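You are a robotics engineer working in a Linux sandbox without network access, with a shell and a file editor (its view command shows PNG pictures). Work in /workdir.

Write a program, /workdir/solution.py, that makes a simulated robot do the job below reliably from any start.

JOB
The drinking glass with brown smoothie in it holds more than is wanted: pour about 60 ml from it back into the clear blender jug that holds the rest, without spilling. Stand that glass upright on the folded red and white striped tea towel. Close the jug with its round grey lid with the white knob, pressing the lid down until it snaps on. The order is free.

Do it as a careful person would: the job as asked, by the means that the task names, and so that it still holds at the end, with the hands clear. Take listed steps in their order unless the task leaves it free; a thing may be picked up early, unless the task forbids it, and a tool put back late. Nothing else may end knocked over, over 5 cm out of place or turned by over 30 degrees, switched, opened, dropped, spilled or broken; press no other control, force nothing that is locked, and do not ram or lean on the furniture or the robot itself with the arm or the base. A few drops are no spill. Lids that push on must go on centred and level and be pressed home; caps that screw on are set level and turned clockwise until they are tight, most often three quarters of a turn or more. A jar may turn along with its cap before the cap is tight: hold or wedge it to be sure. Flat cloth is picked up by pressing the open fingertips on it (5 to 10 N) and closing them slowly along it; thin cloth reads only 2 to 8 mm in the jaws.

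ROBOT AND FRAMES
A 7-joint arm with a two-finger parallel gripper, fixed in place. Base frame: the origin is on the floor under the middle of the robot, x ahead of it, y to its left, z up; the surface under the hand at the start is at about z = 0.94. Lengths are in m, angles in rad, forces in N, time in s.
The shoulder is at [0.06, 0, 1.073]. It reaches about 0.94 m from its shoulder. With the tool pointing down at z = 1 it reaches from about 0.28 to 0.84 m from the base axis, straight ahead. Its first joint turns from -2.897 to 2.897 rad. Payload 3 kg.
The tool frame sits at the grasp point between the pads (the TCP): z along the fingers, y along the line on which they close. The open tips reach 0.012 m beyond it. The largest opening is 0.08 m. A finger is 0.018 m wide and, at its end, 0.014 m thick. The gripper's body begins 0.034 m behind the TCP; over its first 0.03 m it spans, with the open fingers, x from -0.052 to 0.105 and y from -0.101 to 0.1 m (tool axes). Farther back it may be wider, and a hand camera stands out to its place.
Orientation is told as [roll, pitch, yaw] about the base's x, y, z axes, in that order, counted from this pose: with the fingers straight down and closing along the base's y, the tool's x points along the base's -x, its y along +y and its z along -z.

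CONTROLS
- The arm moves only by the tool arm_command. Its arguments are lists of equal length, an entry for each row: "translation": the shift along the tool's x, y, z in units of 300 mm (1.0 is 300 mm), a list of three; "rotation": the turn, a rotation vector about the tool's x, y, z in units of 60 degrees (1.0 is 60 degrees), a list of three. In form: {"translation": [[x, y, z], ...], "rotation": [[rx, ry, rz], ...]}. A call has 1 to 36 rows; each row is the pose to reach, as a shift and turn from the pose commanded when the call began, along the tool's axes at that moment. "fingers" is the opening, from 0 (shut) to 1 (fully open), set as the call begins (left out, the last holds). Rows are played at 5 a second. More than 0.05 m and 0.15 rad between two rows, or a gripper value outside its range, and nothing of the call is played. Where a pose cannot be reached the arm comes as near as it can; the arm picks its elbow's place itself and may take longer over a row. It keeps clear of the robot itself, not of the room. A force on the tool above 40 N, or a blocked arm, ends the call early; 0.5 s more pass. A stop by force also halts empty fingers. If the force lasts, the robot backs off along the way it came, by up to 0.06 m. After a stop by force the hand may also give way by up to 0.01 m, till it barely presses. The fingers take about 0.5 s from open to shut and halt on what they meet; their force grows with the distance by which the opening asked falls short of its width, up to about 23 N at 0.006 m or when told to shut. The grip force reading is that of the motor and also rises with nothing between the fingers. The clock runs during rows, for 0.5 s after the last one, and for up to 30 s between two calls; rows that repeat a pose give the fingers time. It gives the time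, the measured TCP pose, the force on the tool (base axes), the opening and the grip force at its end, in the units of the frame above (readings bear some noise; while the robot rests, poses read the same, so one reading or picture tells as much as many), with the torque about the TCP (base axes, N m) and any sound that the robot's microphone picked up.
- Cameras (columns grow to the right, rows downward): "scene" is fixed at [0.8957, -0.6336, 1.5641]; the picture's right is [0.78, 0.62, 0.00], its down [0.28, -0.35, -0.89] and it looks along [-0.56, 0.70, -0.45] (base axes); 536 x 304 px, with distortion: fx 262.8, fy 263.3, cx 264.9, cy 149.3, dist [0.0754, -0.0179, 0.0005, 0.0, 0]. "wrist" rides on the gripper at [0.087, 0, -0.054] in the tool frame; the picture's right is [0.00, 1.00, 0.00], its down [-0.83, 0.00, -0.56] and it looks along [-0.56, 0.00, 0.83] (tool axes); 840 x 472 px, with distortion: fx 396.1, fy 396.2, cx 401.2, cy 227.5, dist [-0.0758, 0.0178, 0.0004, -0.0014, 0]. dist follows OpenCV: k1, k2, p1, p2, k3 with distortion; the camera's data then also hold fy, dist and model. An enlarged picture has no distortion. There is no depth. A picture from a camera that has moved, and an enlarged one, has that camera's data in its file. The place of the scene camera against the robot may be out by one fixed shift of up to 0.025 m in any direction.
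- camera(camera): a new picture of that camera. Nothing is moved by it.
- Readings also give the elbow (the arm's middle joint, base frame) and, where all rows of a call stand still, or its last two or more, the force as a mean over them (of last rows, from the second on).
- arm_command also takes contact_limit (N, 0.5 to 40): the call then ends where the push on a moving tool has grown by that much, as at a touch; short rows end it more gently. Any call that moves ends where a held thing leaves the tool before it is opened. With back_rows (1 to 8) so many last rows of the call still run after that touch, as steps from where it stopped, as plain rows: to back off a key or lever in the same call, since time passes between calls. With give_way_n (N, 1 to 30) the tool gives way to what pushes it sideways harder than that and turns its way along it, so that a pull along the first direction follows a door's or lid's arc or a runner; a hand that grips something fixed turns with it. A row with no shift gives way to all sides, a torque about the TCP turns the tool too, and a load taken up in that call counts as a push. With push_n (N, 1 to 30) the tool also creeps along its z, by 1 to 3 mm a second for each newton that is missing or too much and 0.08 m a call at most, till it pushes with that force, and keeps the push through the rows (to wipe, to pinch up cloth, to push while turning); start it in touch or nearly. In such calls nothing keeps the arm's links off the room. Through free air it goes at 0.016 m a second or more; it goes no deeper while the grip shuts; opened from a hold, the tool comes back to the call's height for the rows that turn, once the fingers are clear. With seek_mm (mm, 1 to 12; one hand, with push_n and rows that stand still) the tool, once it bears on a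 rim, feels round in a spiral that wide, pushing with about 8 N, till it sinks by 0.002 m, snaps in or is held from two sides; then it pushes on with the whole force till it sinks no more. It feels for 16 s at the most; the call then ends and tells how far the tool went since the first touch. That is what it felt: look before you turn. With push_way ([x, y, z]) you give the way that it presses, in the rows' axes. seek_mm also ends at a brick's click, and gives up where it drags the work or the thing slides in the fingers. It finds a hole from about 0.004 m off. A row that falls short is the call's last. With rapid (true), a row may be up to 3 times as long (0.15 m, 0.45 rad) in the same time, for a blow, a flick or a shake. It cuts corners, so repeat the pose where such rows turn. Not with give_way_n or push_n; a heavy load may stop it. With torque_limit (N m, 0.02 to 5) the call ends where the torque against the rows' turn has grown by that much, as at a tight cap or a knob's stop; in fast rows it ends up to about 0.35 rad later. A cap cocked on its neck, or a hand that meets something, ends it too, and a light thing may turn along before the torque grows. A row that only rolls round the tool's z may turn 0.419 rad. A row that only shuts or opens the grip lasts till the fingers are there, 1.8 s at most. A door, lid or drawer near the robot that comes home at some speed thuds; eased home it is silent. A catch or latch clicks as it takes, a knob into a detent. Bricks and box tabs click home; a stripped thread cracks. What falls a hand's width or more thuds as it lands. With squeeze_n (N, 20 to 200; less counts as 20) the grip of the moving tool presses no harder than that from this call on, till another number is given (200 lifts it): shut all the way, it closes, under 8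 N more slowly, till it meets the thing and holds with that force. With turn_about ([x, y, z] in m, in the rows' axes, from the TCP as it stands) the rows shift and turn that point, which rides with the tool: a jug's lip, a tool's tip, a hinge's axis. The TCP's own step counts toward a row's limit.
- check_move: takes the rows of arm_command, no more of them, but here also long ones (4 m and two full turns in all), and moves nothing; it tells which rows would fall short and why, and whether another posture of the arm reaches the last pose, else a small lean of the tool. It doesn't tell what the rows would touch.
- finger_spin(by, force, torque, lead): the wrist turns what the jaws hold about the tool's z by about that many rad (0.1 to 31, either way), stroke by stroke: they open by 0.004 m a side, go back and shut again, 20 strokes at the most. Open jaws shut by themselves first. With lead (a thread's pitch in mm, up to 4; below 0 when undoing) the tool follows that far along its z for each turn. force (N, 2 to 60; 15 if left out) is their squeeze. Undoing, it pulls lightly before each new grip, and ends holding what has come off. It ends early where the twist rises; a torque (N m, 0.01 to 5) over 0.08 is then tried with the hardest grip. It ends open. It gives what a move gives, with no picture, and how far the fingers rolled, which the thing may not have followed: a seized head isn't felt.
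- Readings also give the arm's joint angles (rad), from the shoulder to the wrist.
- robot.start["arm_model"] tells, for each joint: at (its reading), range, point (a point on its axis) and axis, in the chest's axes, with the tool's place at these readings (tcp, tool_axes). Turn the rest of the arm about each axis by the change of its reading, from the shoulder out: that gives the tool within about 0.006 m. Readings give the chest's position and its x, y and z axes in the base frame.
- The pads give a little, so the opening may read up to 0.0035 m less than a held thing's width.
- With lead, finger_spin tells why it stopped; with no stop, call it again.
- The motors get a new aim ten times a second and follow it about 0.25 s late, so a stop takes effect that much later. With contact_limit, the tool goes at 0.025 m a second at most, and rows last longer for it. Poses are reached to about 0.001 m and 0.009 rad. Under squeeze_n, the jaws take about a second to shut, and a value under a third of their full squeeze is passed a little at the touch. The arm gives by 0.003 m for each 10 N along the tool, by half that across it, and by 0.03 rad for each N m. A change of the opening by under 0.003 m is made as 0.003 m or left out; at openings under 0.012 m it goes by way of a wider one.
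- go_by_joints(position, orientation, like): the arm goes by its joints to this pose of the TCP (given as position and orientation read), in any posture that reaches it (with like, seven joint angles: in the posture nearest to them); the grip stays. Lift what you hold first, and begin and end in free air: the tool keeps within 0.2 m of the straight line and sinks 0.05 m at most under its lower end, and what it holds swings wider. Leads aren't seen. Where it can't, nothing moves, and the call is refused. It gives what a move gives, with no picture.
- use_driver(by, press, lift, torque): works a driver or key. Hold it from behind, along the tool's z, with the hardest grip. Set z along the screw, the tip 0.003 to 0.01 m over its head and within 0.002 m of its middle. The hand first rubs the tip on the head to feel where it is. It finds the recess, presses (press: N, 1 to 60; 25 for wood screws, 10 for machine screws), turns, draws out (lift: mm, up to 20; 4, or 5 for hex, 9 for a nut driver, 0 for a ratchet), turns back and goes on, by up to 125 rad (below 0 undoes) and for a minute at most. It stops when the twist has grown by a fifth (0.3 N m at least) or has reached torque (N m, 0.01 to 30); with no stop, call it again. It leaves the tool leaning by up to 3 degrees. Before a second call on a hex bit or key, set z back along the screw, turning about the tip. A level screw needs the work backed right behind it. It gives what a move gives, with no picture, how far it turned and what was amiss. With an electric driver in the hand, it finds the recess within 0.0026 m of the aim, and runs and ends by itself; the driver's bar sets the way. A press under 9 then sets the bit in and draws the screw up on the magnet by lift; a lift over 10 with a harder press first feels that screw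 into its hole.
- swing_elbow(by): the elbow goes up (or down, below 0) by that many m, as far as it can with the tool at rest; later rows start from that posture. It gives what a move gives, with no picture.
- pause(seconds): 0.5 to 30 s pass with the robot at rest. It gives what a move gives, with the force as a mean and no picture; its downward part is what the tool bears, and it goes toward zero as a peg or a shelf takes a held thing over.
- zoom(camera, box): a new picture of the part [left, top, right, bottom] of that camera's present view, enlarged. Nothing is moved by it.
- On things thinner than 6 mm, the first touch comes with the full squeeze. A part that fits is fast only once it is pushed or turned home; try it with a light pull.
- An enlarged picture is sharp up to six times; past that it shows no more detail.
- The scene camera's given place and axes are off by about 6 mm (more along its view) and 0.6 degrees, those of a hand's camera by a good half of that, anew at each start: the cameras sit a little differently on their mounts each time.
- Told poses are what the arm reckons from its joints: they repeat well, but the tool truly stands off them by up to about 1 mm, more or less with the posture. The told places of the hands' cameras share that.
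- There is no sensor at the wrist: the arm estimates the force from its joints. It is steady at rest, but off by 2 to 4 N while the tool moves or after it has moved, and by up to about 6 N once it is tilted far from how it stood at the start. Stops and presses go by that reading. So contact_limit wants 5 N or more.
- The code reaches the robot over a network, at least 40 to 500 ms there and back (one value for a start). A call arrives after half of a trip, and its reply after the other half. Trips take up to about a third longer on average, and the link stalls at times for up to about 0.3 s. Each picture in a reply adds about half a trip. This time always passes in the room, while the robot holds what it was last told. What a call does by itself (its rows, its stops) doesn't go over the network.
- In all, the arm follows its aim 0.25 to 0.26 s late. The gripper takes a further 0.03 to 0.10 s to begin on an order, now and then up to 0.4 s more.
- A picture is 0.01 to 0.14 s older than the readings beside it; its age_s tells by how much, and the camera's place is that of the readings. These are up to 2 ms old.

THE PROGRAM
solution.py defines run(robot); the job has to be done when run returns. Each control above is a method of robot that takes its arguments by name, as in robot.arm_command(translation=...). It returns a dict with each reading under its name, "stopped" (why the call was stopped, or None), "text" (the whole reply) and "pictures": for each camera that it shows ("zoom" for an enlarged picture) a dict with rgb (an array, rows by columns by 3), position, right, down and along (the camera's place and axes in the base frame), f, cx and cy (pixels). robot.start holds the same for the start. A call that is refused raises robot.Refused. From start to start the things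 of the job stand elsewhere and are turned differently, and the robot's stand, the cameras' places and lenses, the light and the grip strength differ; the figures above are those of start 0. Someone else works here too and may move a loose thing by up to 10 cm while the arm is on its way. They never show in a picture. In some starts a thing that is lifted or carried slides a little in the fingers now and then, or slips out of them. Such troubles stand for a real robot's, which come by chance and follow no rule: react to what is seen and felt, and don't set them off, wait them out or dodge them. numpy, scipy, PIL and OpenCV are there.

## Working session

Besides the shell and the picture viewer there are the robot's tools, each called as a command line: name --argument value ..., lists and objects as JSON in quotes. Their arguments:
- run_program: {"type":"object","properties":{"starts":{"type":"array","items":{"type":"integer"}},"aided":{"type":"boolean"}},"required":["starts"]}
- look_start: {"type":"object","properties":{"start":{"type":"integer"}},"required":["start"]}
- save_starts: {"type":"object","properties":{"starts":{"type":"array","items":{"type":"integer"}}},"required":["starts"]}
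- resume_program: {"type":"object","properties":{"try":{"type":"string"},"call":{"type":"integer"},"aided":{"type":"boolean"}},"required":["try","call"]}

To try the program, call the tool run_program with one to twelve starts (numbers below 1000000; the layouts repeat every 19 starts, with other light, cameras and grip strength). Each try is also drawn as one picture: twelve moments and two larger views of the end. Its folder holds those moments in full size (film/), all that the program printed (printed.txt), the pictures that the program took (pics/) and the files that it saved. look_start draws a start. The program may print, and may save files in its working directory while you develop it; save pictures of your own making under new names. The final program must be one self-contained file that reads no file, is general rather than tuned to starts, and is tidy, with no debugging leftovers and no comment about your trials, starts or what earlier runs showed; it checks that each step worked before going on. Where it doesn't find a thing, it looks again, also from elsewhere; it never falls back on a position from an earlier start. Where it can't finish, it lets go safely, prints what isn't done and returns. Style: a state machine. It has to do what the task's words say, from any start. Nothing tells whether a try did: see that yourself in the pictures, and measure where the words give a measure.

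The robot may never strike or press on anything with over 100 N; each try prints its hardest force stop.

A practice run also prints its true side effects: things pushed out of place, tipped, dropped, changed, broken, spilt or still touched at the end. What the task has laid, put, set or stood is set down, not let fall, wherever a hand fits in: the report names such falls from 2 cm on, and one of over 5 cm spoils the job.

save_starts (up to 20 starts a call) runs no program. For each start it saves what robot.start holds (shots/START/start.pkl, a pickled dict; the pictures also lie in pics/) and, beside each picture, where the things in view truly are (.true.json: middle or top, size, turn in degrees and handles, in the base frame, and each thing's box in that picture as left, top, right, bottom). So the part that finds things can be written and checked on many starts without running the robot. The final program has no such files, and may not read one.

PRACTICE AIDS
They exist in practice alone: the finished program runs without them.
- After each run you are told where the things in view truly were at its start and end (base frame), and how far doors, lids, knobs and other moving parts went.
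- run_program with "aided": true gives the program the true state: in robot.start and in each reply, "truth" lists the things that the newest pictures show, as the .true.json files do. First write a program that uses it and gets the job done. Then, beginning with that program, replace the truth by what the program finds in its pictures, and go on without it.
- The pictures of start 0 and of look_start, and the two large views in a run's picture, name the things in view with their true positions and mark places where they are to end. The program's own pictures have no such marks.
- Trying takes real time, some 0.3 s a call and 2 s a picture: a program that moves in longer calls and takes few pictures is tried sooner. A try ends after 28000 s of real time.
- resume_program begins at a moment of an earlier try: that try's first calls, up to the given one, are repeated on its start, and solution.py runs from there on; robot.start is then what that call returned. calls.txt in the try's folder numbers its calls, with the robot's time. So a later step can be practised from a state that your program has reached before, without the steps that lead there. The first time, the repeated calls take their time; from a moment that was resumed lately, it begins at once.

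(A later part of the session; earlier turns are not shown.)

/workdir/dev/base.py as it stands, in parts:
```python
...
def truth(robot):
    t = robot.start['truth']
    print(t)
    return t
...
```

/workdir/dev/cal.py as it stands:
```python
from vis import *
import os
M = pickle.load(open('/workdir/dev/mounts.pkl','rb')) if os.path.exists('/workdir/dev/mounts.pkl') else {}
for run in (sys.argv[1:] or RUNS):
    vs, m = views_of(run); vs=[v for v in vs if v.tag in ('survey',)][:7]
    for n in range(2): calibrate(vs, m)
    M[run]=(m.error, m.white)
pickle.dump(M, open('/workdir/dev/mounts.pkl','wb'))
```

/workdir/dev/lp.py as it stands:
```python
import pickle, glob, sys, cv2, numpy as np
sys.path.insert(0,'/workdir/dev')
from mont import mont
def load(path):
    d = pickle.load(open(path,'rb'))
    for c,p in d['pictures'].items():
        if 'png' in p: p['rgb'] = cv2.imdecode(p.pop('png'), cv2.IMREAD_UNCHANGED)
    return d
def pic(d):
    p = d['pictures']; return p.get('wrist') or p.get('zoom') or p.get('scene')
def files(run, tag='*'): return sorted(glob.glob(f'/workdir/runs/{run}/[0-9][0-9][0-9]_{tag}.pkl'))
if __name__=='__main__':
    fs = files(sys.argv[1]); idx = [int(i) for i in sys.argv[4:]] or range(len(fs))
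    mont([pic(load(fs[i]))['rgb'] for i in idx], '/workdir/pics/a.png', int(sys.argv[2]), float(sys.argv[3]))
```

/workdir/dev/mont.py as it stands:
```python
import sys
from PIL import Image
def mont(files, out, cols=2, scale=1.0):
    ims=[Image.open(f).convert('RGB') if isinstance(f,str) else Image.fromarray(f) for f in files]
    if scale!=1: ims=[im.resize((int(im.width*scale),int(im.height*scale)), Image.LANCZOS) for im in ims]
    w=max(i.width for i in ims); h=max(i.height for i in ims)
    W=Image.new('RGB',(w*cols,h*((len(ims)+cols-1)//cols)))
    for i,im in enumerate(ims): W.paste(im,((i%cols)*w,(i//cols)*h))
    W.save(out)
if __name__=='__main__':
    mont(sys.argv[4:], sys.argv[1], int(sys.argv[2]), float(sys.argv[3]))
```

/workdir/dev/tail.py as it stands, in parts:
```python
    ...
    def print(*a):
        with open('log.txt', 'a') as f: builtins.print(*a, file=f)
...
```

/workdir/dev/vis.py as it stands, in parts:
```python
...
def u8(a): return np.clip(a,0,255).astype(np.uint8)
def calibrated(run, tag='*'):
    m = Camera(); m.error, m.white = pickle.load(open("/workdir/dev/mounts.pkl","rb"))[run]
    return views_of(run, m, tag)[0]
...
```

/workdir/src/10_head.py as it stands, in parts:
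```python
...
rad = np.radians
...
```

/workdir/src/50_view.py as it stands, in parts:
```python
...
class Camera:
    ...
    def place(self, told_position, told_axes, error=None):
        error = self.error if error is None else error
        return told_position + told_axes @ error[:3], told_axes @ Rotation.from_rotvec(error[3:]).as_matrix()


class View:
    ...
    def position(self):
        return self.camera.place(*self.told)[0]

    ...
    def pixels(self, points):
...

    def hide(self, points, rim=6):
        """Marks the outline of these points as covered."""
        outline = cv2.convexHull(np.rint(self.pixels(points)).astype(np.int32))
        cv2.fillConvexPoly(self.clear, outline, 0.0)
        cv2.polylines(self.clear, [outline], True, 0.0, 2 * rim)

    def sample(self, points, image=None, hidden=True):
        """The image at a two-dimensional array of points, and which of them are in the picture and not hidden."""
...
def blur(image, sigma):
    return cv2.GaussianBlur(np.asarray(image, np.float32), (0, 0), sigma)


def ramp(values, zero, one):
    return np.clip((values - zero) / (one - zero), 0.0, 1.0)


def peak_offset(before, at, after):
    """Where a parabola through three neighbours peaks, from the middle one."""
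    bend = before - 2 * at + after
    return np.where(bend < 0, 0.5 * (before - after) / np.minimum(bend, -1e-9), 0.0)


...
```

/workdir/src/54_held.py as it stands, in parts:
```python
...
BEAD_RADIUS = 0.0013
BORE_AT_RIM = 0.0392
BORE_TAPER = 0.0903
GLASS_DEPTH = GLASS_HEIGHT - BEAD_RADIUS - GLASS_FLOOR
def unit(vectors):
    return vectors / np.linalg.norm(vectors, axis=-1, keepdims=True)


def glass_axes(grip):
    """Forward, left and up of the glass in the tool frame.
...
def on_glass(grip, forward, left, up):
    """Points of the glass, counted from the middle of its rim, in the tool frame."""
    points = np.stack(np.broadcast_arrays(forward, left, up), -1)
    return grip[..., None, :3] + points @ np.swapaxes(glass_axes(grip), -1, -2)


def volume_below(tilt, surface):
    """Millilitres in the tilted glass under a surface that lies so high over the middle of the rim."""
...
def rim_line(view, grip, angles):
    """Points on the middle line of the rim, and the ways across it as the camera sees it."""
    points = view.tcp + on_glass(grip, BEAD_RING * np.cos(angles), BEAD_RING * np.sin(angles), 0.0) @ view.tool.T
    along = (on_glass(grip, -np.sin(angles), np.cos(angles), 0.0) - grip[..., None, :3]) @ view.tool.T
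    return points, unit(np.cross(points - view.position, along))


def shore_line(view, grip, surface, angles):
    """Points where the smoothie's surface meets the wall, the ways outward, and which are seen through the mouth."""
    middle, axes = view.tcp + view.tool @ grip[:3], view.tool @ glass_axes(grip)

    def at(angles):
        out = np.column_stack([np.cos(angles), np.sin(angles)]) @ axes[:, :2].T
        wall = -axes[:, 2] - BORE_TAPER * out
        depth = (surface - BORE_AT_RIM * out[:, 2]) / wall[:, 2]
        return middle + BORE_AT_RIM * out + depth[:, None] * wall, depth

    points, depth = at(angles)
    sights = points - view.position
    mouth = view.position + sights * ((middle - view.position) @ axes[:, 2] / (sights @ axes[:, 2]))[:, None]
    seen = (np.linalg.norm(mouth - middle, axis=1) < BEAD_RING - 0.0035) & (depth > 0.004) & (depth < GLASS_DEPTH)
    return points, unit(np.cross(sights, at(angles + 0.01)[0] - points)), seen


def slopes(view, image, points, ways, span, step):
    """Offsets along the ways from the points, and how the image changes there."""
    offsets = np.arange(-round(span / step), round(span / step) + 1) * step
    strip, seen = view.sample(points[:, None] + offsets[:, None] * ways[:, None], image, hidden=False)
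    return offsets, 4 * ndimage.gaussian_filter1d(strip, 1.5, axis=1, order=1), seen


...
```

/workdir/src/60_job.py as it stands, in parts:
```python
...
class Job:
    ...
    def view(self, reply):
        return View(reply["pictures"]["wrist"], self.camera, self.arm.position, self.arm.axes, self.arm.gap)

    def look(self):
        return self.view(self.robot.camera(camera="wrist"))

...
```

View /workdir/pics/a.png

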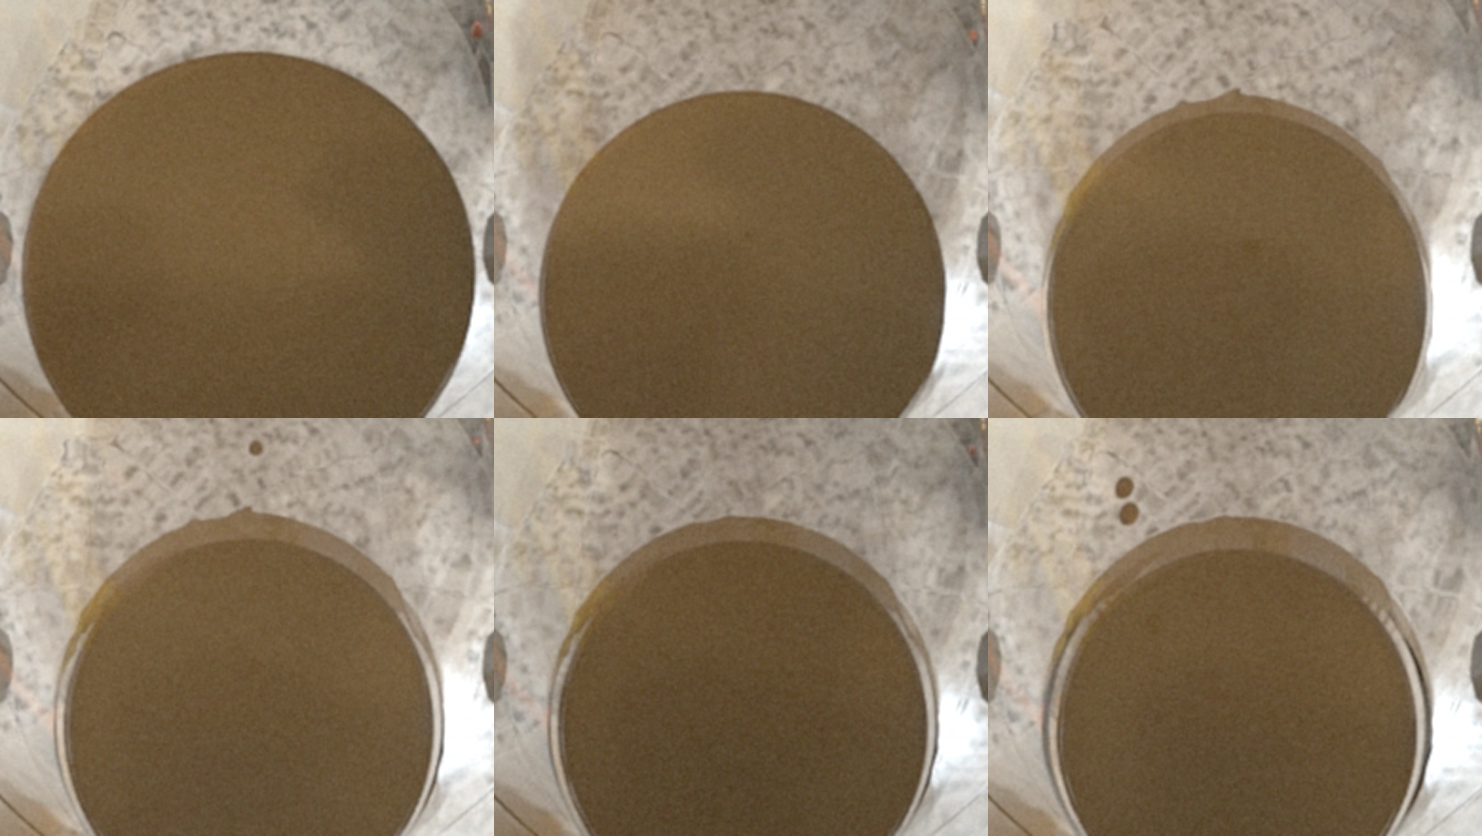

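```bash
cd /workdir; cut -c1-200 runs/012_start42/trace.txt | tail -9; python3 dev/lp.py 012_start42 2 0.8 12 13 14;  python3 - <<'EOF'
import sys; sys.path.insert(0,'dev')
from lp import *
for f in files('012_start42')[12:]:
    d=pickle.load(open(f,'rb')); r=d['reading']
    t=[t for t in d.get('truth',[]) if t['name']=='patterned glass']
    print(f[-20:], r['position'], r['orientation'], r['grasp_force'], t)
EOF
```

```text
arm_command n=6 {} t=57.5 p=[0.6365, -0.0463, 0.9859] F=[-0.8, 3.4, -3.7] gap=0.0801 q=[0.234, 0.323, -0.648, 2.229, 1.693, 1.41, 0.684]  
arm_command n=6 {'fingers': 0.0} t=60.0 p=[0.6366, -0.0466, 0.986] F=[-1.1, 3.5, -3.7] gap=0.0717 q=[0.234, 0.323, -0.648, 2.227, 1.693, 1.412, 0.688]  
picture 12 take_glass
arm_command n=9 {} t=63.7 p=[0.6374, -0.0464, 1.1404] F=[-1.1, 1.7, -6.0] gap=0.0717 q=[0.271, -0.009, -0.646, 2.19, 1.482, 1.257, 0.998]  
picture 13 take_glass
arm_command n=18 {} t=70.0 p=[0.4354, 0.1739, 1.2529] F=[-0.4, 3.3, -4.9] gap=0.0717 q=[0.457, -0.442, -0.452, 2.337, 1.11, 1.607, 1.194]  
arm_command n=4 {} t=71.8 p=[0.4354, 0.1739, 1.253] F=[-0.4, 3.4, -4.8] gap=0.0717 q=[0.457, -0.442, -0.452, 2.337, 1.11, 1.607, 1.196]  
picture 14 pour
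picture 15 audit
2/012_take_glass.pkl [0.6366, -0.0466, 0.986] [-0.002, 1.328, -2.161] 28.3 [{'name': 'patterned glass', 'centre': [0.643, -0.038, 0.997], 'size': [0.084, 0.083, 0.114], 'yaw': 58.0, 'tilt': 0, 'foot_top_z': [0.94, 1.054]}]
2/013_take_glass.pkl [0.6374, -0.0464, 1.1404] [-0.002, 1.328, -2.159] 28.3 [{'name': 'patterned glass', 'centre': [0.643, -0.037, 1.151], 'size': [0.084, 0.083, 0.114], 'yaw': 58.0, 'tilt': 0, 'foot_top_z': [1.094, 1.208]}]
start42/014_pour.pkl [0.4354, 0.1739, 1.253] [-0.004, 1.34, -1.333] 27.6 [{'name': 'patterned glass', 'centre': [0.433, 0.184, 1.264], 'size': [0.084, 0.083, 0.114], 'yaw': 106.0, 'tilt': 1, 'foot_top_z': [1.207, 1.321]}]
tart42/015_audit.pkl [0.4354, 0.1739, 1.253] [-0.004, 1.34, -1.333] 27.6 [{'name': 'patterned glass', 'centre': [0.433, 0.184, 1.264], 'size': [0.084, 0.083, 0.114], 'yaw': 106.0, 'tilt': 1, 'foot_top_z': [1.207, 1.321]}]
```

View /workdir/pics/a.png

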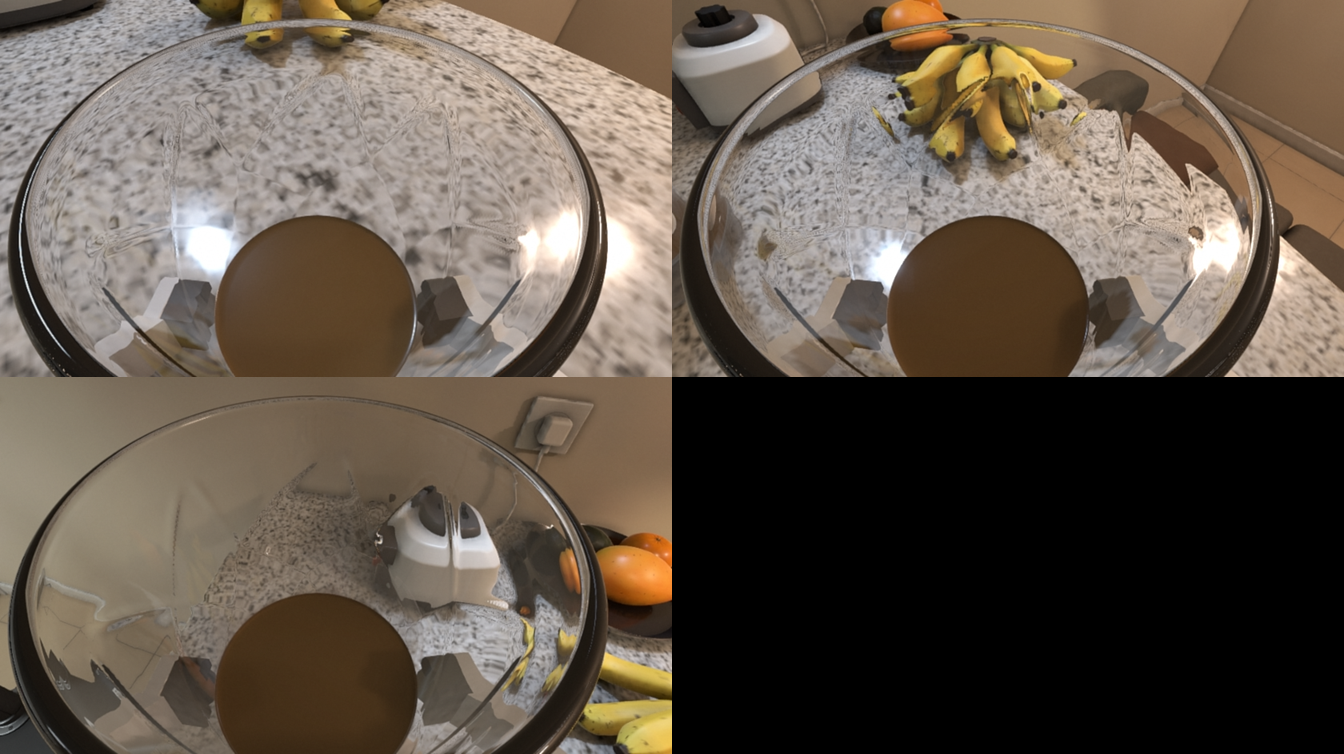

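```bash
cd /workdir; python3 dev/cal.py 011_start38 012_start39 012_start40 012_start41 012_start42; cat > dev/t15.py <<'EOF'
from vis import *
sets={'012_start39':([0.0671,0.0010,-0.0068,rad(14.3),0],[12,13,14,15,16,25,27]),'012_start41':([0.0661,0.0002,-0.0061,rad(14.4),0],[12,13,14,15,19]),'012_start42':([0.0665,0,-0.007,rad(14.2),0],[12,13,14])}
rows=[]
for run,(g,idx) in sets.items():
    vs={int(v.file.split('/')[-1][:3]):v for v in calibrated(run)}
    for i in idx:
        v=vs[i]; ang=np.linspace(-np.pi,np.pi,1400); p,w=rim_line(v,np.array(g),ang); off=np.linspace(0.005,-0.005,60)
        s,ok=v.sample(p[None]+off[:,None,None]*w[None],hidden=False); s=255*(s/200).clip(0,1)**0.7*ok[...,None]
        s[[22,37],::20]=(255,0,0); rows+= [u8(s),np.zeros((4,1400,3),np.uint8)]
cv2.imwrite('/workdir/pics/a.png',np.vstack(rows)[...,::-1])
EOF
python3 dev/t15.py
```

```text
(no output)
```

View /workdir/pics/a.png

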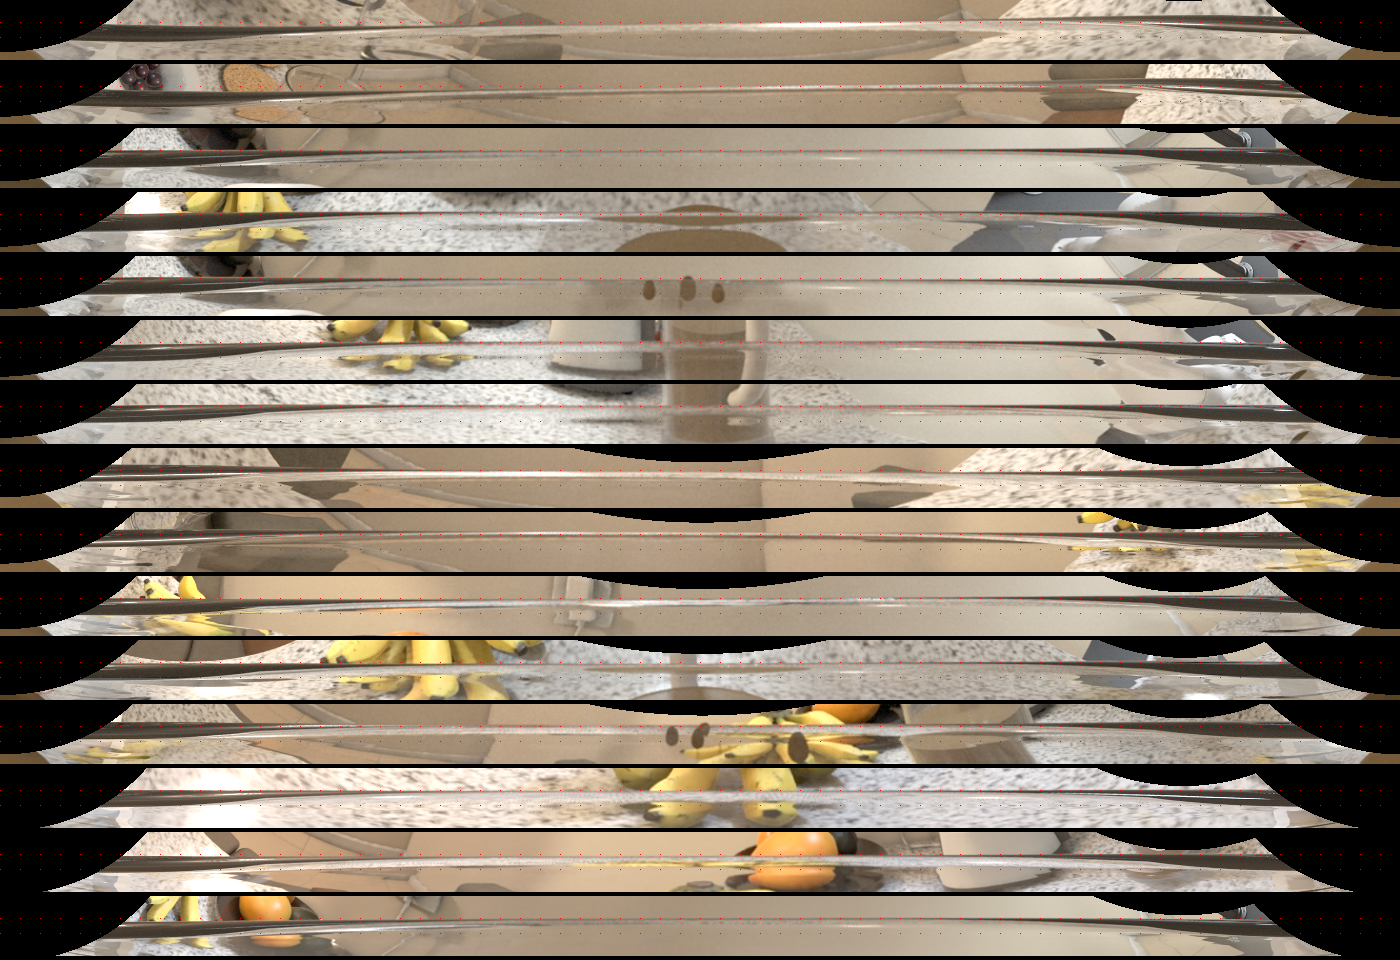

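```bash
cd /workdir; cp -r src src_v1; python3 - <<'EOF'
p='src/54_held.py'; s=open(p).read()
a=s.index('def shore_line('); 
s=s[:a]+'''def slopes(strips):
    return ndimage.gaussian_filter1d(strips, 1.5, axis=1, order=1)


def strongest(response):
    """For each strip, where (in samples) and how high its response peaks."""
    rows, best = np.arange(len(response)), response[:, 1:-1].argmax(1) + 1
    return best + np.clip(peak_offset(*(response[rows, best + k] for k in (-1, 0, 1))), -1, 1), response[rows, best]


def rim_marks(view, grey, grip, span):
    """Where the rim's dark band is seen near the place expected; gives its misses (m) for any grip, and weights."""
    angles = rad(np.linspace(70, 290, 111))
    points, ways = rim_line(view, grip, angles)
    step = BEAD_RADIUS / 16
    offsets = np.arange(-round(span / step) - 24, round(span / step) + 25) * step
    strips, seen = view.sample(points[:, None] + offsets[:, None] * ways[:, None], grey, hidden=False)
    rise = np.arcsinh(40 * slopes(strips)) * seen
    found, strength = strongest(rise[:, 40:-8] - 0.3 * ramp(np.cos(angles), -0.5, -0.8)[:, None] * rise[:, 8:-40])
    marks = points + (offsets[24] + found * step)[:, None] * ways
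    return lambda grip: ((rim_line(view, grip, angles)[0] - marks) * ways).sum(1), ramp(strength, 0.2, 1.2)


def shore_sights(view, grey, grip):
    """Lines of sight to the edge of the smoothie's surface: the first edge all round from a spot on it."""
    spot = view.pixels(view.tcp + on_glass(grip, np.array([0.015]), 0.0, -GLASS_DEPTH) @ view.tool.T)[0]
    spot = np.clip(spot, 10, np.array(grey.shape[::-1]) - 10)
    angles = np.linspace(0, 2 * np.pi, 160, endpoint=False)
    ways, edge = np.column_stack([np.cos(angles), np.sin(angles)]), np.zeros((0, 2))
    if blur(view.brown, 4.0)[int(spot[1]), int(spot[0])] < 0.3:
        return view.sights(edge)
    for _ in range(2):
        at = (spot + ways[:, None] * np.arange(0, 300, 0.5)[:, None]).astype(np.float32)
        strips = cv2.remap(np.dstack([grey, view.warmth]), at, None, cv2.INTER_LINEAR, borderMode=cv2.BORDER_REPLICATE)
        change = np.hypot(*np.moveaxis(slopes(strips) * [1.0, 0.5], -1, 0))
        first = (change > max(0.01, 5 * np.median(change[:, 4:40]))).argmax(1)
        after = np.arange(change.shape[1]) - first[:, None]
        found = strongest(change * ((after >= -1) & (after <= 7)))[0]
        edge = (spot + 0.5 * found[:, None] * ways)[first > 0]
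        edge = edge[((edge > 3) & (edge < np.array(grey.shape[::-1]) - 4)).all(1)]
        spot = (spot + np.median(edge, 0)) / 2 if len(edge) else spot
    return view.sights(edge)


def shore_misses(view, sights, grip, surface):
    """By how much (m) the lines of sight miss the glass's inside, where they meet a surface so high over the rim."""
    middle = view.tcp + view.tool @ grip[:3]
    hits = view.position + sights * (middle[2] + surface - view.position[2]) / sights[:, 2:]
    forward, left, up = ((hits - middle) @ view.tool @ glass_axes(grip)).T
    return np.maximum(np.hypot(forward, left) - BORE_AT_RIM - BORE_TAPER * up, -GLASS_DEPTH - up)


def fit_glass(view, grey, grip):
    """Lays the glass on its rim and on the smoothie's edge. Gives the grip, the surface and the shares that fit."""
    loose = np.array([0.01, 0.01, 0.01, 0.03, 0.02])
    guess = grip
    for span in (0.003, 0.0015):
        rim, weight = rim_marks(view, grey, grip, span)
        grip = least_squares(lambda grip: np.r_[rim(grip) * weight / (span / 5), (grip - guess) / loose],
                             grip, loss="cauchy", x_scale=loose).x
    sights = shore_sights(view, grey, grip)
    surface = max(np.arange(-0.104, -0.01, 0.001),
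                  key=lambda surface: np.exp(-np.abs(shore_misses(view, sights, grip, surface)) / 0.002).sum())
    values = np.r_[grip, surface]
    for span, slack in ((0.001, 0.001), (0.001, 0.0004), (0.0005, 0.0002)):
        rim, weight = rim_marks(view, grey, values[:5], span)
        values = least_squares(
            lambda values: np.r_[rim(values[:5]) * weight / (span / 5), (values[:5] - guess) / loose,
                                 shore_misses(view, sights, values[:5], values[5]) / slack],
            values, loss="cauchy", x_scale=[*loose, 0.01]).x
    grip, surface = values[:5], values[5]
    on_rim = (weight * (np.abs(rim(grip)) < 0.00025)).mean()
    on_shore = (np.abs(shore_misses(view, sights, grip, surface)) < 0.0004).sum() / 160
    return grip, surface, on_rim, on_shore


def glass_tilt(tool, grip):
    return np.arccos(min((tool @ glass_axes(grip))[2, 2], 1.0))


def see_held_glass(view, expected):
    """How the glass sits in the hand and the millilitres in it; None for what cannot be seen."""
    grey = blur(view.grey, 0.7)
    shifts = np.array(list(itertools.product(np.arange(-8, 9), (-1, 0, 1), np.arange(-6, 7)))) * 0.002
    middles = on_glass(expected, *shifts.T)
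    grips = np.vstack([np.column_stack([middles, np.tile(expected[3:] + [pitch, 0], (len(middles), 1))])
                       for pitch in rad(np.arange(-15, 16, 3))])
    points, ways = rim_line(view, grips, rad(np.linspace(80, 280, 24)))
    inside, band, outside = (view.sample(points + side * 2 * BEAD_RADIUS * ways, grey)[0] for side in (-1, 0, 1))
    contrast = np.tanh(np.minimum(inside, outside) - band).mean(1)
    fits = [fit_glass(view, grey, grip) for grip in (expected, *grips[np.argsort(-contrast)[:2]])]
    grip, surface, on_rim, on_shore = max(fits, key=lambda fit: fit[2] + fit[3])
    see_held_glass.q = (round(on_rim, 2), round(on_shore, 2))
    if on_rim < 0.2:
        return None, None
    return grip, volume_below(glass_tilt(view.tool, grip), surface) if on_shore > 0.35 else None


def hide_glass(view, grip, volume):
    """Marks what the held glass's smoothie and the near part of its rim cover."""
    tilt = glass_tilt(view.tool, grip)
    surface = brentq(lambda height: volume_below(tilt, height) - max(volume, 1.0), -0.2, 0.1)
    angles, depths = (grid.ravel() for grid in np.meshgrid(np.linspace(0, 2 * np.pi, 40), np.linspace(0, GLASS_DEPTH, 60)))
    bores = BORE_AT_RIM - BORE_TAPER * depths
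    wall = on_glass(grip, bores * np.cos(angles), bores * np.sin(angles), -depths)
    view.hide(view.tcp + wall[(wall - grip[:3]) @ view.tool[2] < surface + 0.001] @ view.tool.T)
    band = rim_line(view, grip, rad(np.linspace(80, 280, 21)))[0]
    for ends in zip(band, band[1:]):
        view.hide(np.array(ends), 20)
'''
open(p,'w').write(s)
p='src/50_view.py'; s=open(p).read()
s=s.replace('''    def hide(self, points''','''    def sights(self, pixels):
        """The directions in which these pixels look."""
        bent = (pixels - self.middle) / self.focal
        flat = cv2.undistortPoints(bent[None], np.eye(3), self.dist)[:, 0] if len(bent) else bent
        return np.column_stack([flat, np.ones(len(flat))]) @ self.camera.place(*self.told)[1].T

    def hide(self, points''')
open(p,'w').write(s)
EOF
cat > dev/t16.py <<'EOF'
from vis import *
np.set_printoptions(suppress=True,linewidth=200)
for run in sys.argv[1:]:
    g=np.array([0.0667,0,-0.0074,rad(14),0]); print(run)
    for v in calibrated(run):
        r=load(v.file)['reading']
        if not 0.06<r['finger_gap']<0.078: continue
        t0=time.time(); g2,vol=see_held_glass(v,g); dt=time.time()-t0
        t=v.truth.get('patterned glass'); e=''
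        if g2 is not None:
            g=g2
            if t: e=((v.tcp+on_glass(g,np.zeros(1),0,-0.0557)[0]@v.tool.T-t['centre'])*1000).round(1), t['tilt']
        print(v.file[-22:][-18:], (g[:3]*1000).round(1), np.degrees(g[3:]).round(1), 'tilt',round(np.degrees(glass_tilt(v.tool,g)),1), 'V',vol and round(vol,1), see_held_glass.q[0], see_held_glass.q[1], *e, round(dt,2), '' if g2 is not None else 'NONE')
EOF
python3 dev/t16.py 011_start38 012_start39 012_start41 012_start42
```

```text
011_start38
012_take_glass.pkl [68.3  1.  -5. ] [12.   0.9] tilt 2.4 V 96.0 0.52 0.44 [-0.9 -0.5  0.6] 0 1.35 
013_take_glass.pkl [68.  -0.4 -7.1] [13.4 -0.3] tilt 0.7 V 95.5 0.58 0.39 [-1.6  0.4  0.7] 0 1.79 
art38/014_pour.pkl [69.3 -0.1 -3.3] [13.2 -0.1] tilt 0.4 V 99.8 0.75 0.58 [0.3 0.3 0.5] 1 1.22 
art38/015_pour.pkl [75.6  1.   1.6] [10.4  0.5] tilt 46.4 V None 0.88 0.0 [0.4 1.3 1. ] 46 1.78 
art38/016_pour.pkl [77.7  0.6  4.2] [8.  0.1] tilt 2.6 V None 0.7 0.18 [ 0.3 -0.5  1.2] 2 0.97 
012_start39
012_take_glass.pkl [67.1 -0.4 -7. ] [13.8 -0.2] tilt 0.2 V 90.8 0.81 0.48 [-0.9  0.9  0. ] 0 1.68 
013_take_glass.pkl [67.2 -0.7 -6.9] [14.  -0.1] tilt 0.3 V 91.0 0.79 0.6 [-0.1  0.6  0. ] 0 1.3 
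art39/014_pour.pkl [67.2  0.8 -6.8] [14.2  0.1] tilt 0.8 V 91.8 0.73 0.77 [0.5 0.  0.2] 0 1.55 
art39/015_pour.pkl [67.6  0.8 -6.9] [14.3 -0.1] tilt 44.9 V 92.6 0.77 0.79 [0.9 0.5 1. ] 45 1.12 
art39/016_pour.pkl [67.   1.2 -6.8] [14.3  0. ] tilt 1.0 V 56.5 0.75 0.78 [0.6 0.  0.3] 1 0.78 
art39/017_pour.pkl [67.9  0.7 -6.4] [14.  -0.1] tilt 45.0 V 52.8 0.77 0.45 [1.  0.4 1.2] 45 1.16 
art39/018_pour.pkl [67.3  1.  -7. ] [14.3 -0.1] tilt 0.2 V 34.1 0.74 0.69 [1.1 0.4 0.3] 0 0.9 
art39/019_pour.pkl [67.5  1.2 -7.7] [16.3 -0.2] tilt 43.0 V 28.7 0.61 0.72 [ 0.6  1.7 -0.4] 45 1.04 
art39/020_pour.pkl [67.   1.1 -6.9] [14.2 -0. ] tilt 0.3 V 26.2 0.73 0.66 [ 0.9 -0.   0.4] 1 0.86 
art39/021_pour.pkl [67.4  1.  -7.4] [15.7 -0.3] tilt 43.8 V 19.2 0.72 0.69 [ 0.5  0.7 -0.2] 46 0.82 
art39/022_pour.pkl [67.1  1.1 -6.9] [14.2  0. ] tilt 0.8 V 25.8 0.73 0.69 [ 0.5  0.2 -0.3] 1 0.89 
art39/023_pour.pkl [67.5  0.9 -7.5] [15.3 -0.4] tilt 43.7 V 18.9 0.73 0.72 [1.3 0.5 0.2] 45 0.82 
art39/024_pour.pkl [67.1  1.1 -6.6] [14.3 -0. ] tilt 1.0 V 17.5 0.73 0.68 [ 1.  -0.2 -0.1] 1 0.88 
25_stand_glass.pkl [67.3  0.9 -6.4] [14.1  0.1] tilt 0.3 V 18.3 0.77 0.73 [0.3 0.2 0.3] 0 0.77 
27_stand_glass.pkl [67.4  1.1 -6.9] [14.   0.1] tilt 0.4 V 18.2 0.81 0.69 [ 0.7 -0.3  0.4] 0 0.79 
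29_stand_glass.pkl [67.5  0.9 -6.8] [14. -0.] tilt 0.3 V 18.3 0.78 0.72 [ 1.  -0.4 -0. ] 0 0.76 
012_start41
012_take_glass.pkl [66.   0.6 -6.8] [14.  -0.1] tilt 0.1 V None 0.78 0.34 [-2.  -2.1 -0.6] 0 0.91 
013_take_glass.pkl [66.5  0.5 -6.6] [13.9  0.1] tilt 0.1 V 99.6 0.78 0.41 [-2.  -1.3  0.1] 0 0.88 
art41/014_pour.pkl [66.1 -0.1 -6.4] [14.6  0.2] tilt 1.0 V 102.3 0.73 0.48 [-0.5 -1.3  0.1] 0 0.76 
art41/015_pour.pkl [65.9 -0.  -6.1] [14.8  0.1] tilt 43.0 V 106.0 0.73 0.75 [ 0.3 -0.8  0.3] 44 0.72 
art41/016_pour.pkl [66.3  0.1 -6.4] [14.4  0.1] tilt 0.1 V 60.7 0.74 0.49 [ 0.3 -0.7  0.4] 0 0.74 
art41/017_pour.pkl [66.1  0.2 -6.2] [14.7  0.2] tilt 43.1 V 60.0 0.74 0.69 [-0.3 -1.1  0.4] 44 0.96 
art41/018_pour.pkl [66.4 -0.  -6.2] [14.5  0.2] tilt 0.4 V 44.0 0.75 0.42 [ 0.1 -1.3 -0. ] 1 0.86 
19_stand_glass.pkl [66.4  0.2 -7. ] [14.7  0.2] tilt 1.7 V 44.0 0.59 0.53 [-0.8 -1.5 -0.5] 1 1.06 
21_stand_glass.pkl [66.2  0.1 -6.8] [14.7  0.1] tilt 2.0 V 43.7 0.61 0.48 [-0.8 -1.4 -0.5] 1 1.05 
23_stand_glass.pkl [66.1  0.4 -6.6] [14.4  0.2] tilt 3.6 V 38.2 0.71 0.41 [-0.8 -1.5 -0.3] 3 0.87 
012_start42
012_take_glass.pkl [66.5 -0.  -6.9] [13.9  0. ] tilt 0.1 V None 0.75 0.32 [-1.3 -0.9 -0.5] 0 1.48 
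013_take_glass.pkl [66.1 -0.2 -6.9] [14.5  0.4] tilt 0.7 V 104.8 0.61 0.49 [-0.6 -1.  -0.5] 0 1.0 
art42/014_pour.pkl [66.4 -0.1 -6.4] [14.7  0.2] tilt 1.5 V 107.5 0.68 0.57 [-0.3 -0.1 -0.6] 1 0.98 
```

```bash
cd /workdir; cat > dev/t17.py <<'EOF'
from vis import *
import matplotlib
ims=[]
for spec in sys.argv[1:]:
    run,i=spec.split(':'); v=[v for v in calibrated(run) if v.file.split('/')[-1].startswith('%03d'%int(i))][0]
    g=np.array([0.0667,0,-0.0074,rad(14),0]); g,vol=see_held_glass(v,g); grey=blur(v.grey,0.7); g,surf,a,b=fit_glass(v,grey,g)
    s=shore_sights(v,grey,g); m=shore_misses(v,s,g,surf); px=v.pixels(v.position+s*0.1)
    c=np.median(px,0); x0=int(np.clip(c[0]-170,0,500)); y0=int(np.clip(c[1]-170,0,472-300))
    im=u8(cv2.resize(255*(v.rgb[y0:y0+300,x0:x0+340]/200).clip(0,1)**0.7,None,fx=1.45,fy=1.45))
    for p,e in zip(px,m):
        q=(p-[x0,y0]+0.5)*1.45-0.5; d=unit(p-c)
        cv2.circle(im,tuple(np.rint(q).astype(int)),1,(255,0,0),-1); cv2.line(im,tuple(np.rint(q).astype(int)),tuple(np.rint(q+d*np.clip(e*1000*20,-30,30)).astype(int)),(0,255,0))
    cv2.putText(im,f'{spec} {vol and round(vol,1)} {b:.2f}',(3,15),0,0.5,(255,255,0),1); ims.append(im)
mont(ims,'/workdir/pics/a.png',3,1.0)
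EOF
sed -i '/matplotlib/d' dev/t17.py; python3 dev/t17.py 011_start38:13 011_start38:14 012_start41:12 012_start41:14 012_start42:12 012_start41:15
```

```text
(no output)
```

View /workdir/pics/a.png

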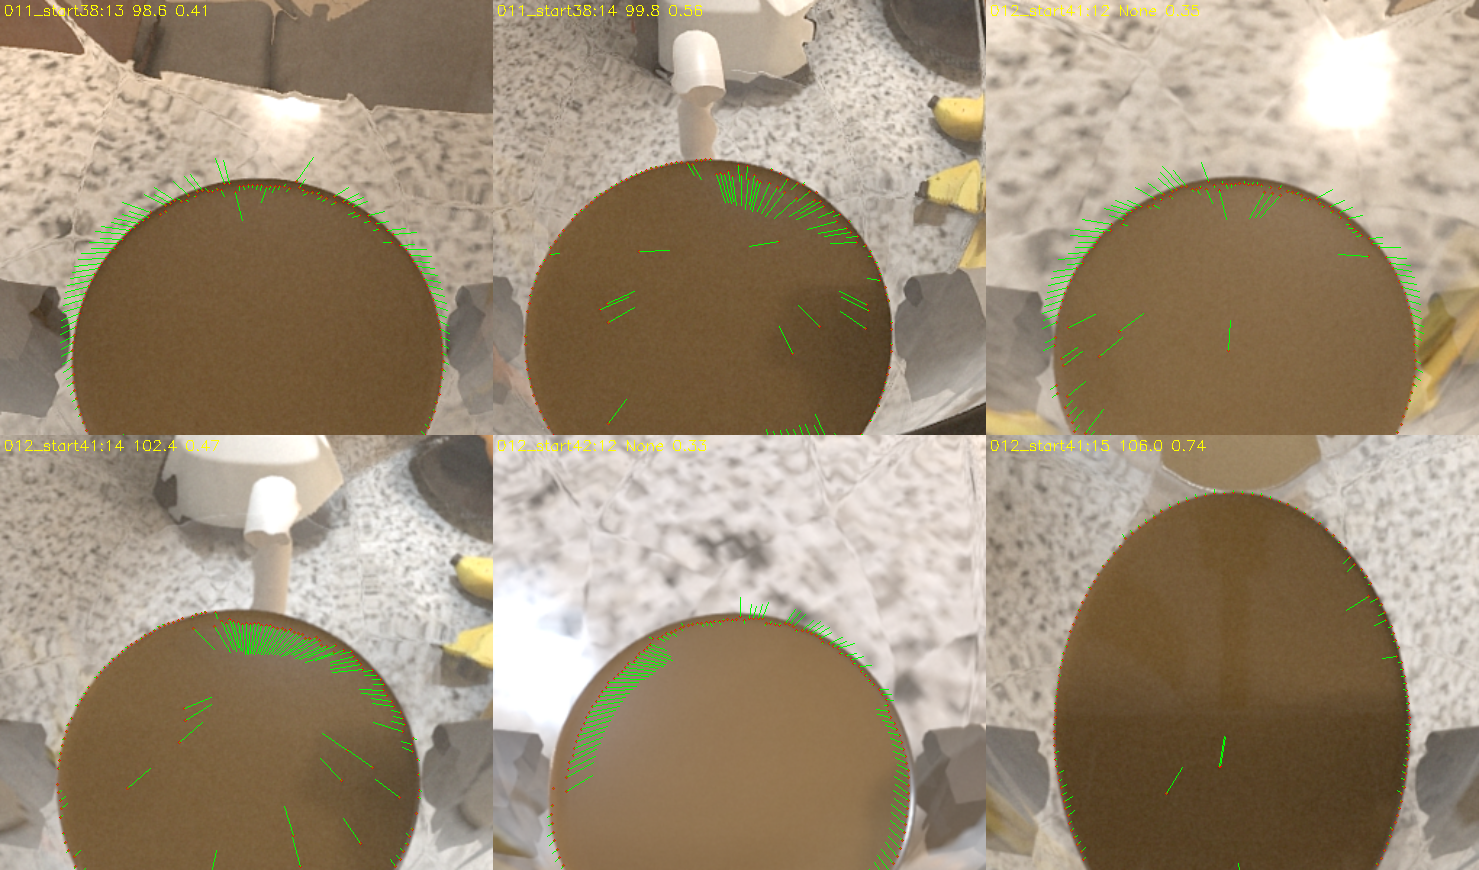

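```bash
cd /workdir; python3 - <<'EOF'
p='src/54_held.py'; s=open(p).read()
s=s.replace('''        change = np.hypot(*np.moveaxis(slopes(strips) * [1.0, 0.5], -1, 0))
        first = (change > max(0.01, 5 * np.median(change[:, 4:40]))).argmax(1)
''','''        lighter, warmer = np.moveaxis(slopes(strips), -1, 0)
        change = np.hypot(np.maximum(lighter, -0.3 * lighter), 0.5 * np.minimum(warmer, 0.0))
        first = (change > max(0.014, 9 * np.median(change[:, 4:40]))).argmax(1)
''')
open(p,'w').write(s)
EOF
python3 dev/t16.py 011_start38 012_start39 012_start41 012_start42 | cut -c1-100;  python3 dev/t17.py 011_start38:15 011_start38:16 012_start41:23 012_start39:18 012_start39:19 012_start39:17
```

```text
011_start38
012_take_glass.pkl [68.2  1.4 -5.3] [12.9  1.1] tilt 1.9 V 100.2 0.49 0.77 [-0.3 -0.6  0.5] 0 0.86 
013_take_glass.pkl [66.8  2.9 -5.2] [12.8  2.4] tilt 2.6 V 103.6 0.49 0.66 [-0.6 -0.3 -0.9] 0 1.06 
art38/014_pour.pkl [69.3 -0.1 -3.3] [13.2 -0.1] tilt 0.4 V 99.9 0.76 0.72 [0.3 0.3 0.5] 1 0.82 
art38/015_pour.pkl [75.6  1.   1.6] [10.4  0.5] tilt 46.4 V None 0.88 0.0 [0.4 1.3 1. ] 46 0.73 
art38/016_pour.pkl [77.7  0.6  4.2] [8.  0.1] tilt 2.6 V None 0.7 0.22 [ 0.3 -0.4  1.2] 2 0.94 
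012_start39
012_take_glass.pkl [67.1 -0.4 -7. ] [14.2 -0.1] tilt 0.3 V 92.2 0.81 0.71 [-0.6  0.9  0.1] 0 0.67 
013_take_glass.pkl [67.2 -0.6 -7. ] [14.3  0.1] tilt 0.3 V 92.3 0.77 0.74 [0.2 0.7 0.1] 0 0.82 
art39/014_pour.pkl [67.2  0.8 -6.8] [14.2  0.1] tilt 0.8 V 91.8 0.73 0.71 [0.5 0.  0.2] 0 0.59 
art39/015_pour.pkl [67.6  0.8 -6.9] [14.3 -0.1] tilt 44.9 V 92.6 0.76 0.78 [0.9 0.5 1. ] 45 0.63 
art39/016_pour.pkl [67.   1.1 -6.8] [14.3  0. ] tilt 1.0 V 56.2 0.75 0.71 [0.6 0.  0.3] 1 0.63 
art39/017_pour.pkl [67.9  0.6 -6.5] [14.4 -0.3] tilt 44.7 V 51.4 0.77 0.46 [1.  0.6 0.9] 45 0.7 
art39/018_pour.pkl [67.3  1.  -7. ] [14.4 -0.1] tilt 0.2 V 33.4 0.74 0.71 [1.1 0.5 0.3] 0 0.65 
art39/019_pour.pkl [67.5  1.1 -7.6] [16.2 -0.3] tilt 43.1 V 28.7 0.63 0.74 [ 0.7  1.7 -0.3] 45 0.71 
art39/020_pour.pkl [67.   1.1 -6.9] [14.2 -0. ] tilt 0.3 V 26.3 0.73 0.66 [ 0.9 -0.   0.4] 1 0.67 
art39/021_pour.pkl [67.4  1.  -7.4] [15.6 -0.4] tilt 43.9 V 19.2 0.71 0.84 [ 0.5  0.7 -0.2] 46 0.81 
art39/022_pour.pkl [67.1  1.1 -6.9] [14.2 -0. ] tilt 0.8 V 25.7 0.73 0.7 [ 0.5  0.2 -0.3] 1 0.79 
art39/023_pour.pkl [67.5  0.8 -7.5] [15.2 -0.5] tilt 43.8 V 18.8 0.67 0.74 [1.4 0.6 0.3] 45 0.79 
art39/024_pour.pkl [67.1  1.1 -6.7] [14.4 -0. ] tilt 1.1 V 17.1 0.74 0.69 [ 0.9 -0.2 -0.1] 1 0.6 
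25_stand_glass.pkl [67.3  0.9 -6.4] [14.1  0.1] tilt 0.3 V 18.2 0.75 0.68 [0.3 0.2 0.3] 0 1.47 
27_stand_glass.pkl [67.4  1.1 -6.9] [14.   0.1] tilt 0.4 V 18.3 0.81 0.68 [ 0.7 -0.3  0.4] 0 1.45 
29_stand_glass.pkl [67.5  0.9 -6.8] [14.1 -0. ] tilt 0.3 V 17.9 0.78 0.69 [ 1.  -0.3 -0. ] 0 1.3 
012_start41
012_take_glass.pkl [65.9  0.7 -6.9] [14.5  0. ] tilt 0.5 V 103.3 0.79 0.69 [-1.7 -1.9 -0.6] 0 1.67 
013_take_glass.pkl [66.5  0.4 -6.7] [14.5 -0.1] tilt 0.6 V 103.0 0.79 0.72 [-1.4 -1.3  0.2] 0 1.62 
art41/014_pour.pkl [66.1 -0.2 -6.4] [14.6  0.1] tilt 1.0 V 102.7 0.7 0.73 [-0.5 -1.3  0.1] 0 1.04 
art41/015_pour.pkl [65.9  0.  -6.1] [14.8  0.1] tilt 43.0 V 106.0 0.73 0.66 [ 0.3 -0.8  0.3] 44 1.37
art41/016_pour.pkl [66.3  0.1 -6.4] [14.5  0.1] tilt 0.2 V 60.7 0.73 0.76 [ 0.3 -0.6  0.4] 0 1.5 
art41/017_pour.pkl [66.1  0.3 -6.2] [14.8  0.1] tilt 43.0 V 59.8 0.73 0.56 [-0.2 -1.1  0.3] 44 1.03 
art41/018_pour.pkl [66.4 -0.1 -6.2] [14.6  0. ] tilt 0.2 V 45.4 0.74 0.66 [ 0.1 -1.2 -0. ] 1 0.74 
19_stand_glass.pkl [66.5  0.2 -7. ] [14.8  0.1] tilt 1.8 V 43.4 0.59 0.61 [-0.7 -1.4 -0.4] 1 0.97 
21_stand_glass.pkl [66.2  0.1 -6.9] [14.8  0.1] tilt 2.1 V 43.6 0.62 0.61 [-0.7 -1.3 -0.4] 1 0.75 
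23_stand_glass.pkl [66.1  0.4 -6.7] [14.9  0.1] tilt 4.1 V 43.1 0.68 0.71 [-0.5 -1.3 -0.2] 3 0.68 
012_start42
012_take_glass.pkl [66.5  0.  -7. ] [14.3  0.1] tilt 0.4 V 109.5 0.73 0.62 [-1.2 -0.6 -0.5] 0 0.82 
013_take_glass.pkl [66.2 -0.2 -6.8] [14.3  0.1] tilt 0.4 V 108.8 0.6 0.65 [-0.5 -1.2 -0.4] 0 0.72 
art42/014_pour.pkl [66.4 -0.2 -6.4] [14.5  0.1] tilt 1.3 V 108.6 0.69 0.74 [-0.3 -0.2 -0.6] 1 0.67 
numpy/_core/fromnumeric.py:3860: RuntimeWarning: Mean of empty slice.
  return _methods._mean(a, axis=axis, dtype=dtype,
numpy/_core/_methods.py:136: RuntimeWarning: invalid value encountered in divide
  ret = um.true_divide(
Traceback (most recent call last):
  File "/workdir/dev/t17.py", line 7, in <module>
    c=np.median(px,0); x0=int(np.clip(c[0]-170,0,500)); y0=int(np.clip(c[1]-170,0,472-300))
                          ~~~^^^^^^^^^^^^^^^^^^^^^^^^^
ValueError: cannot convert float NaN to integer
```

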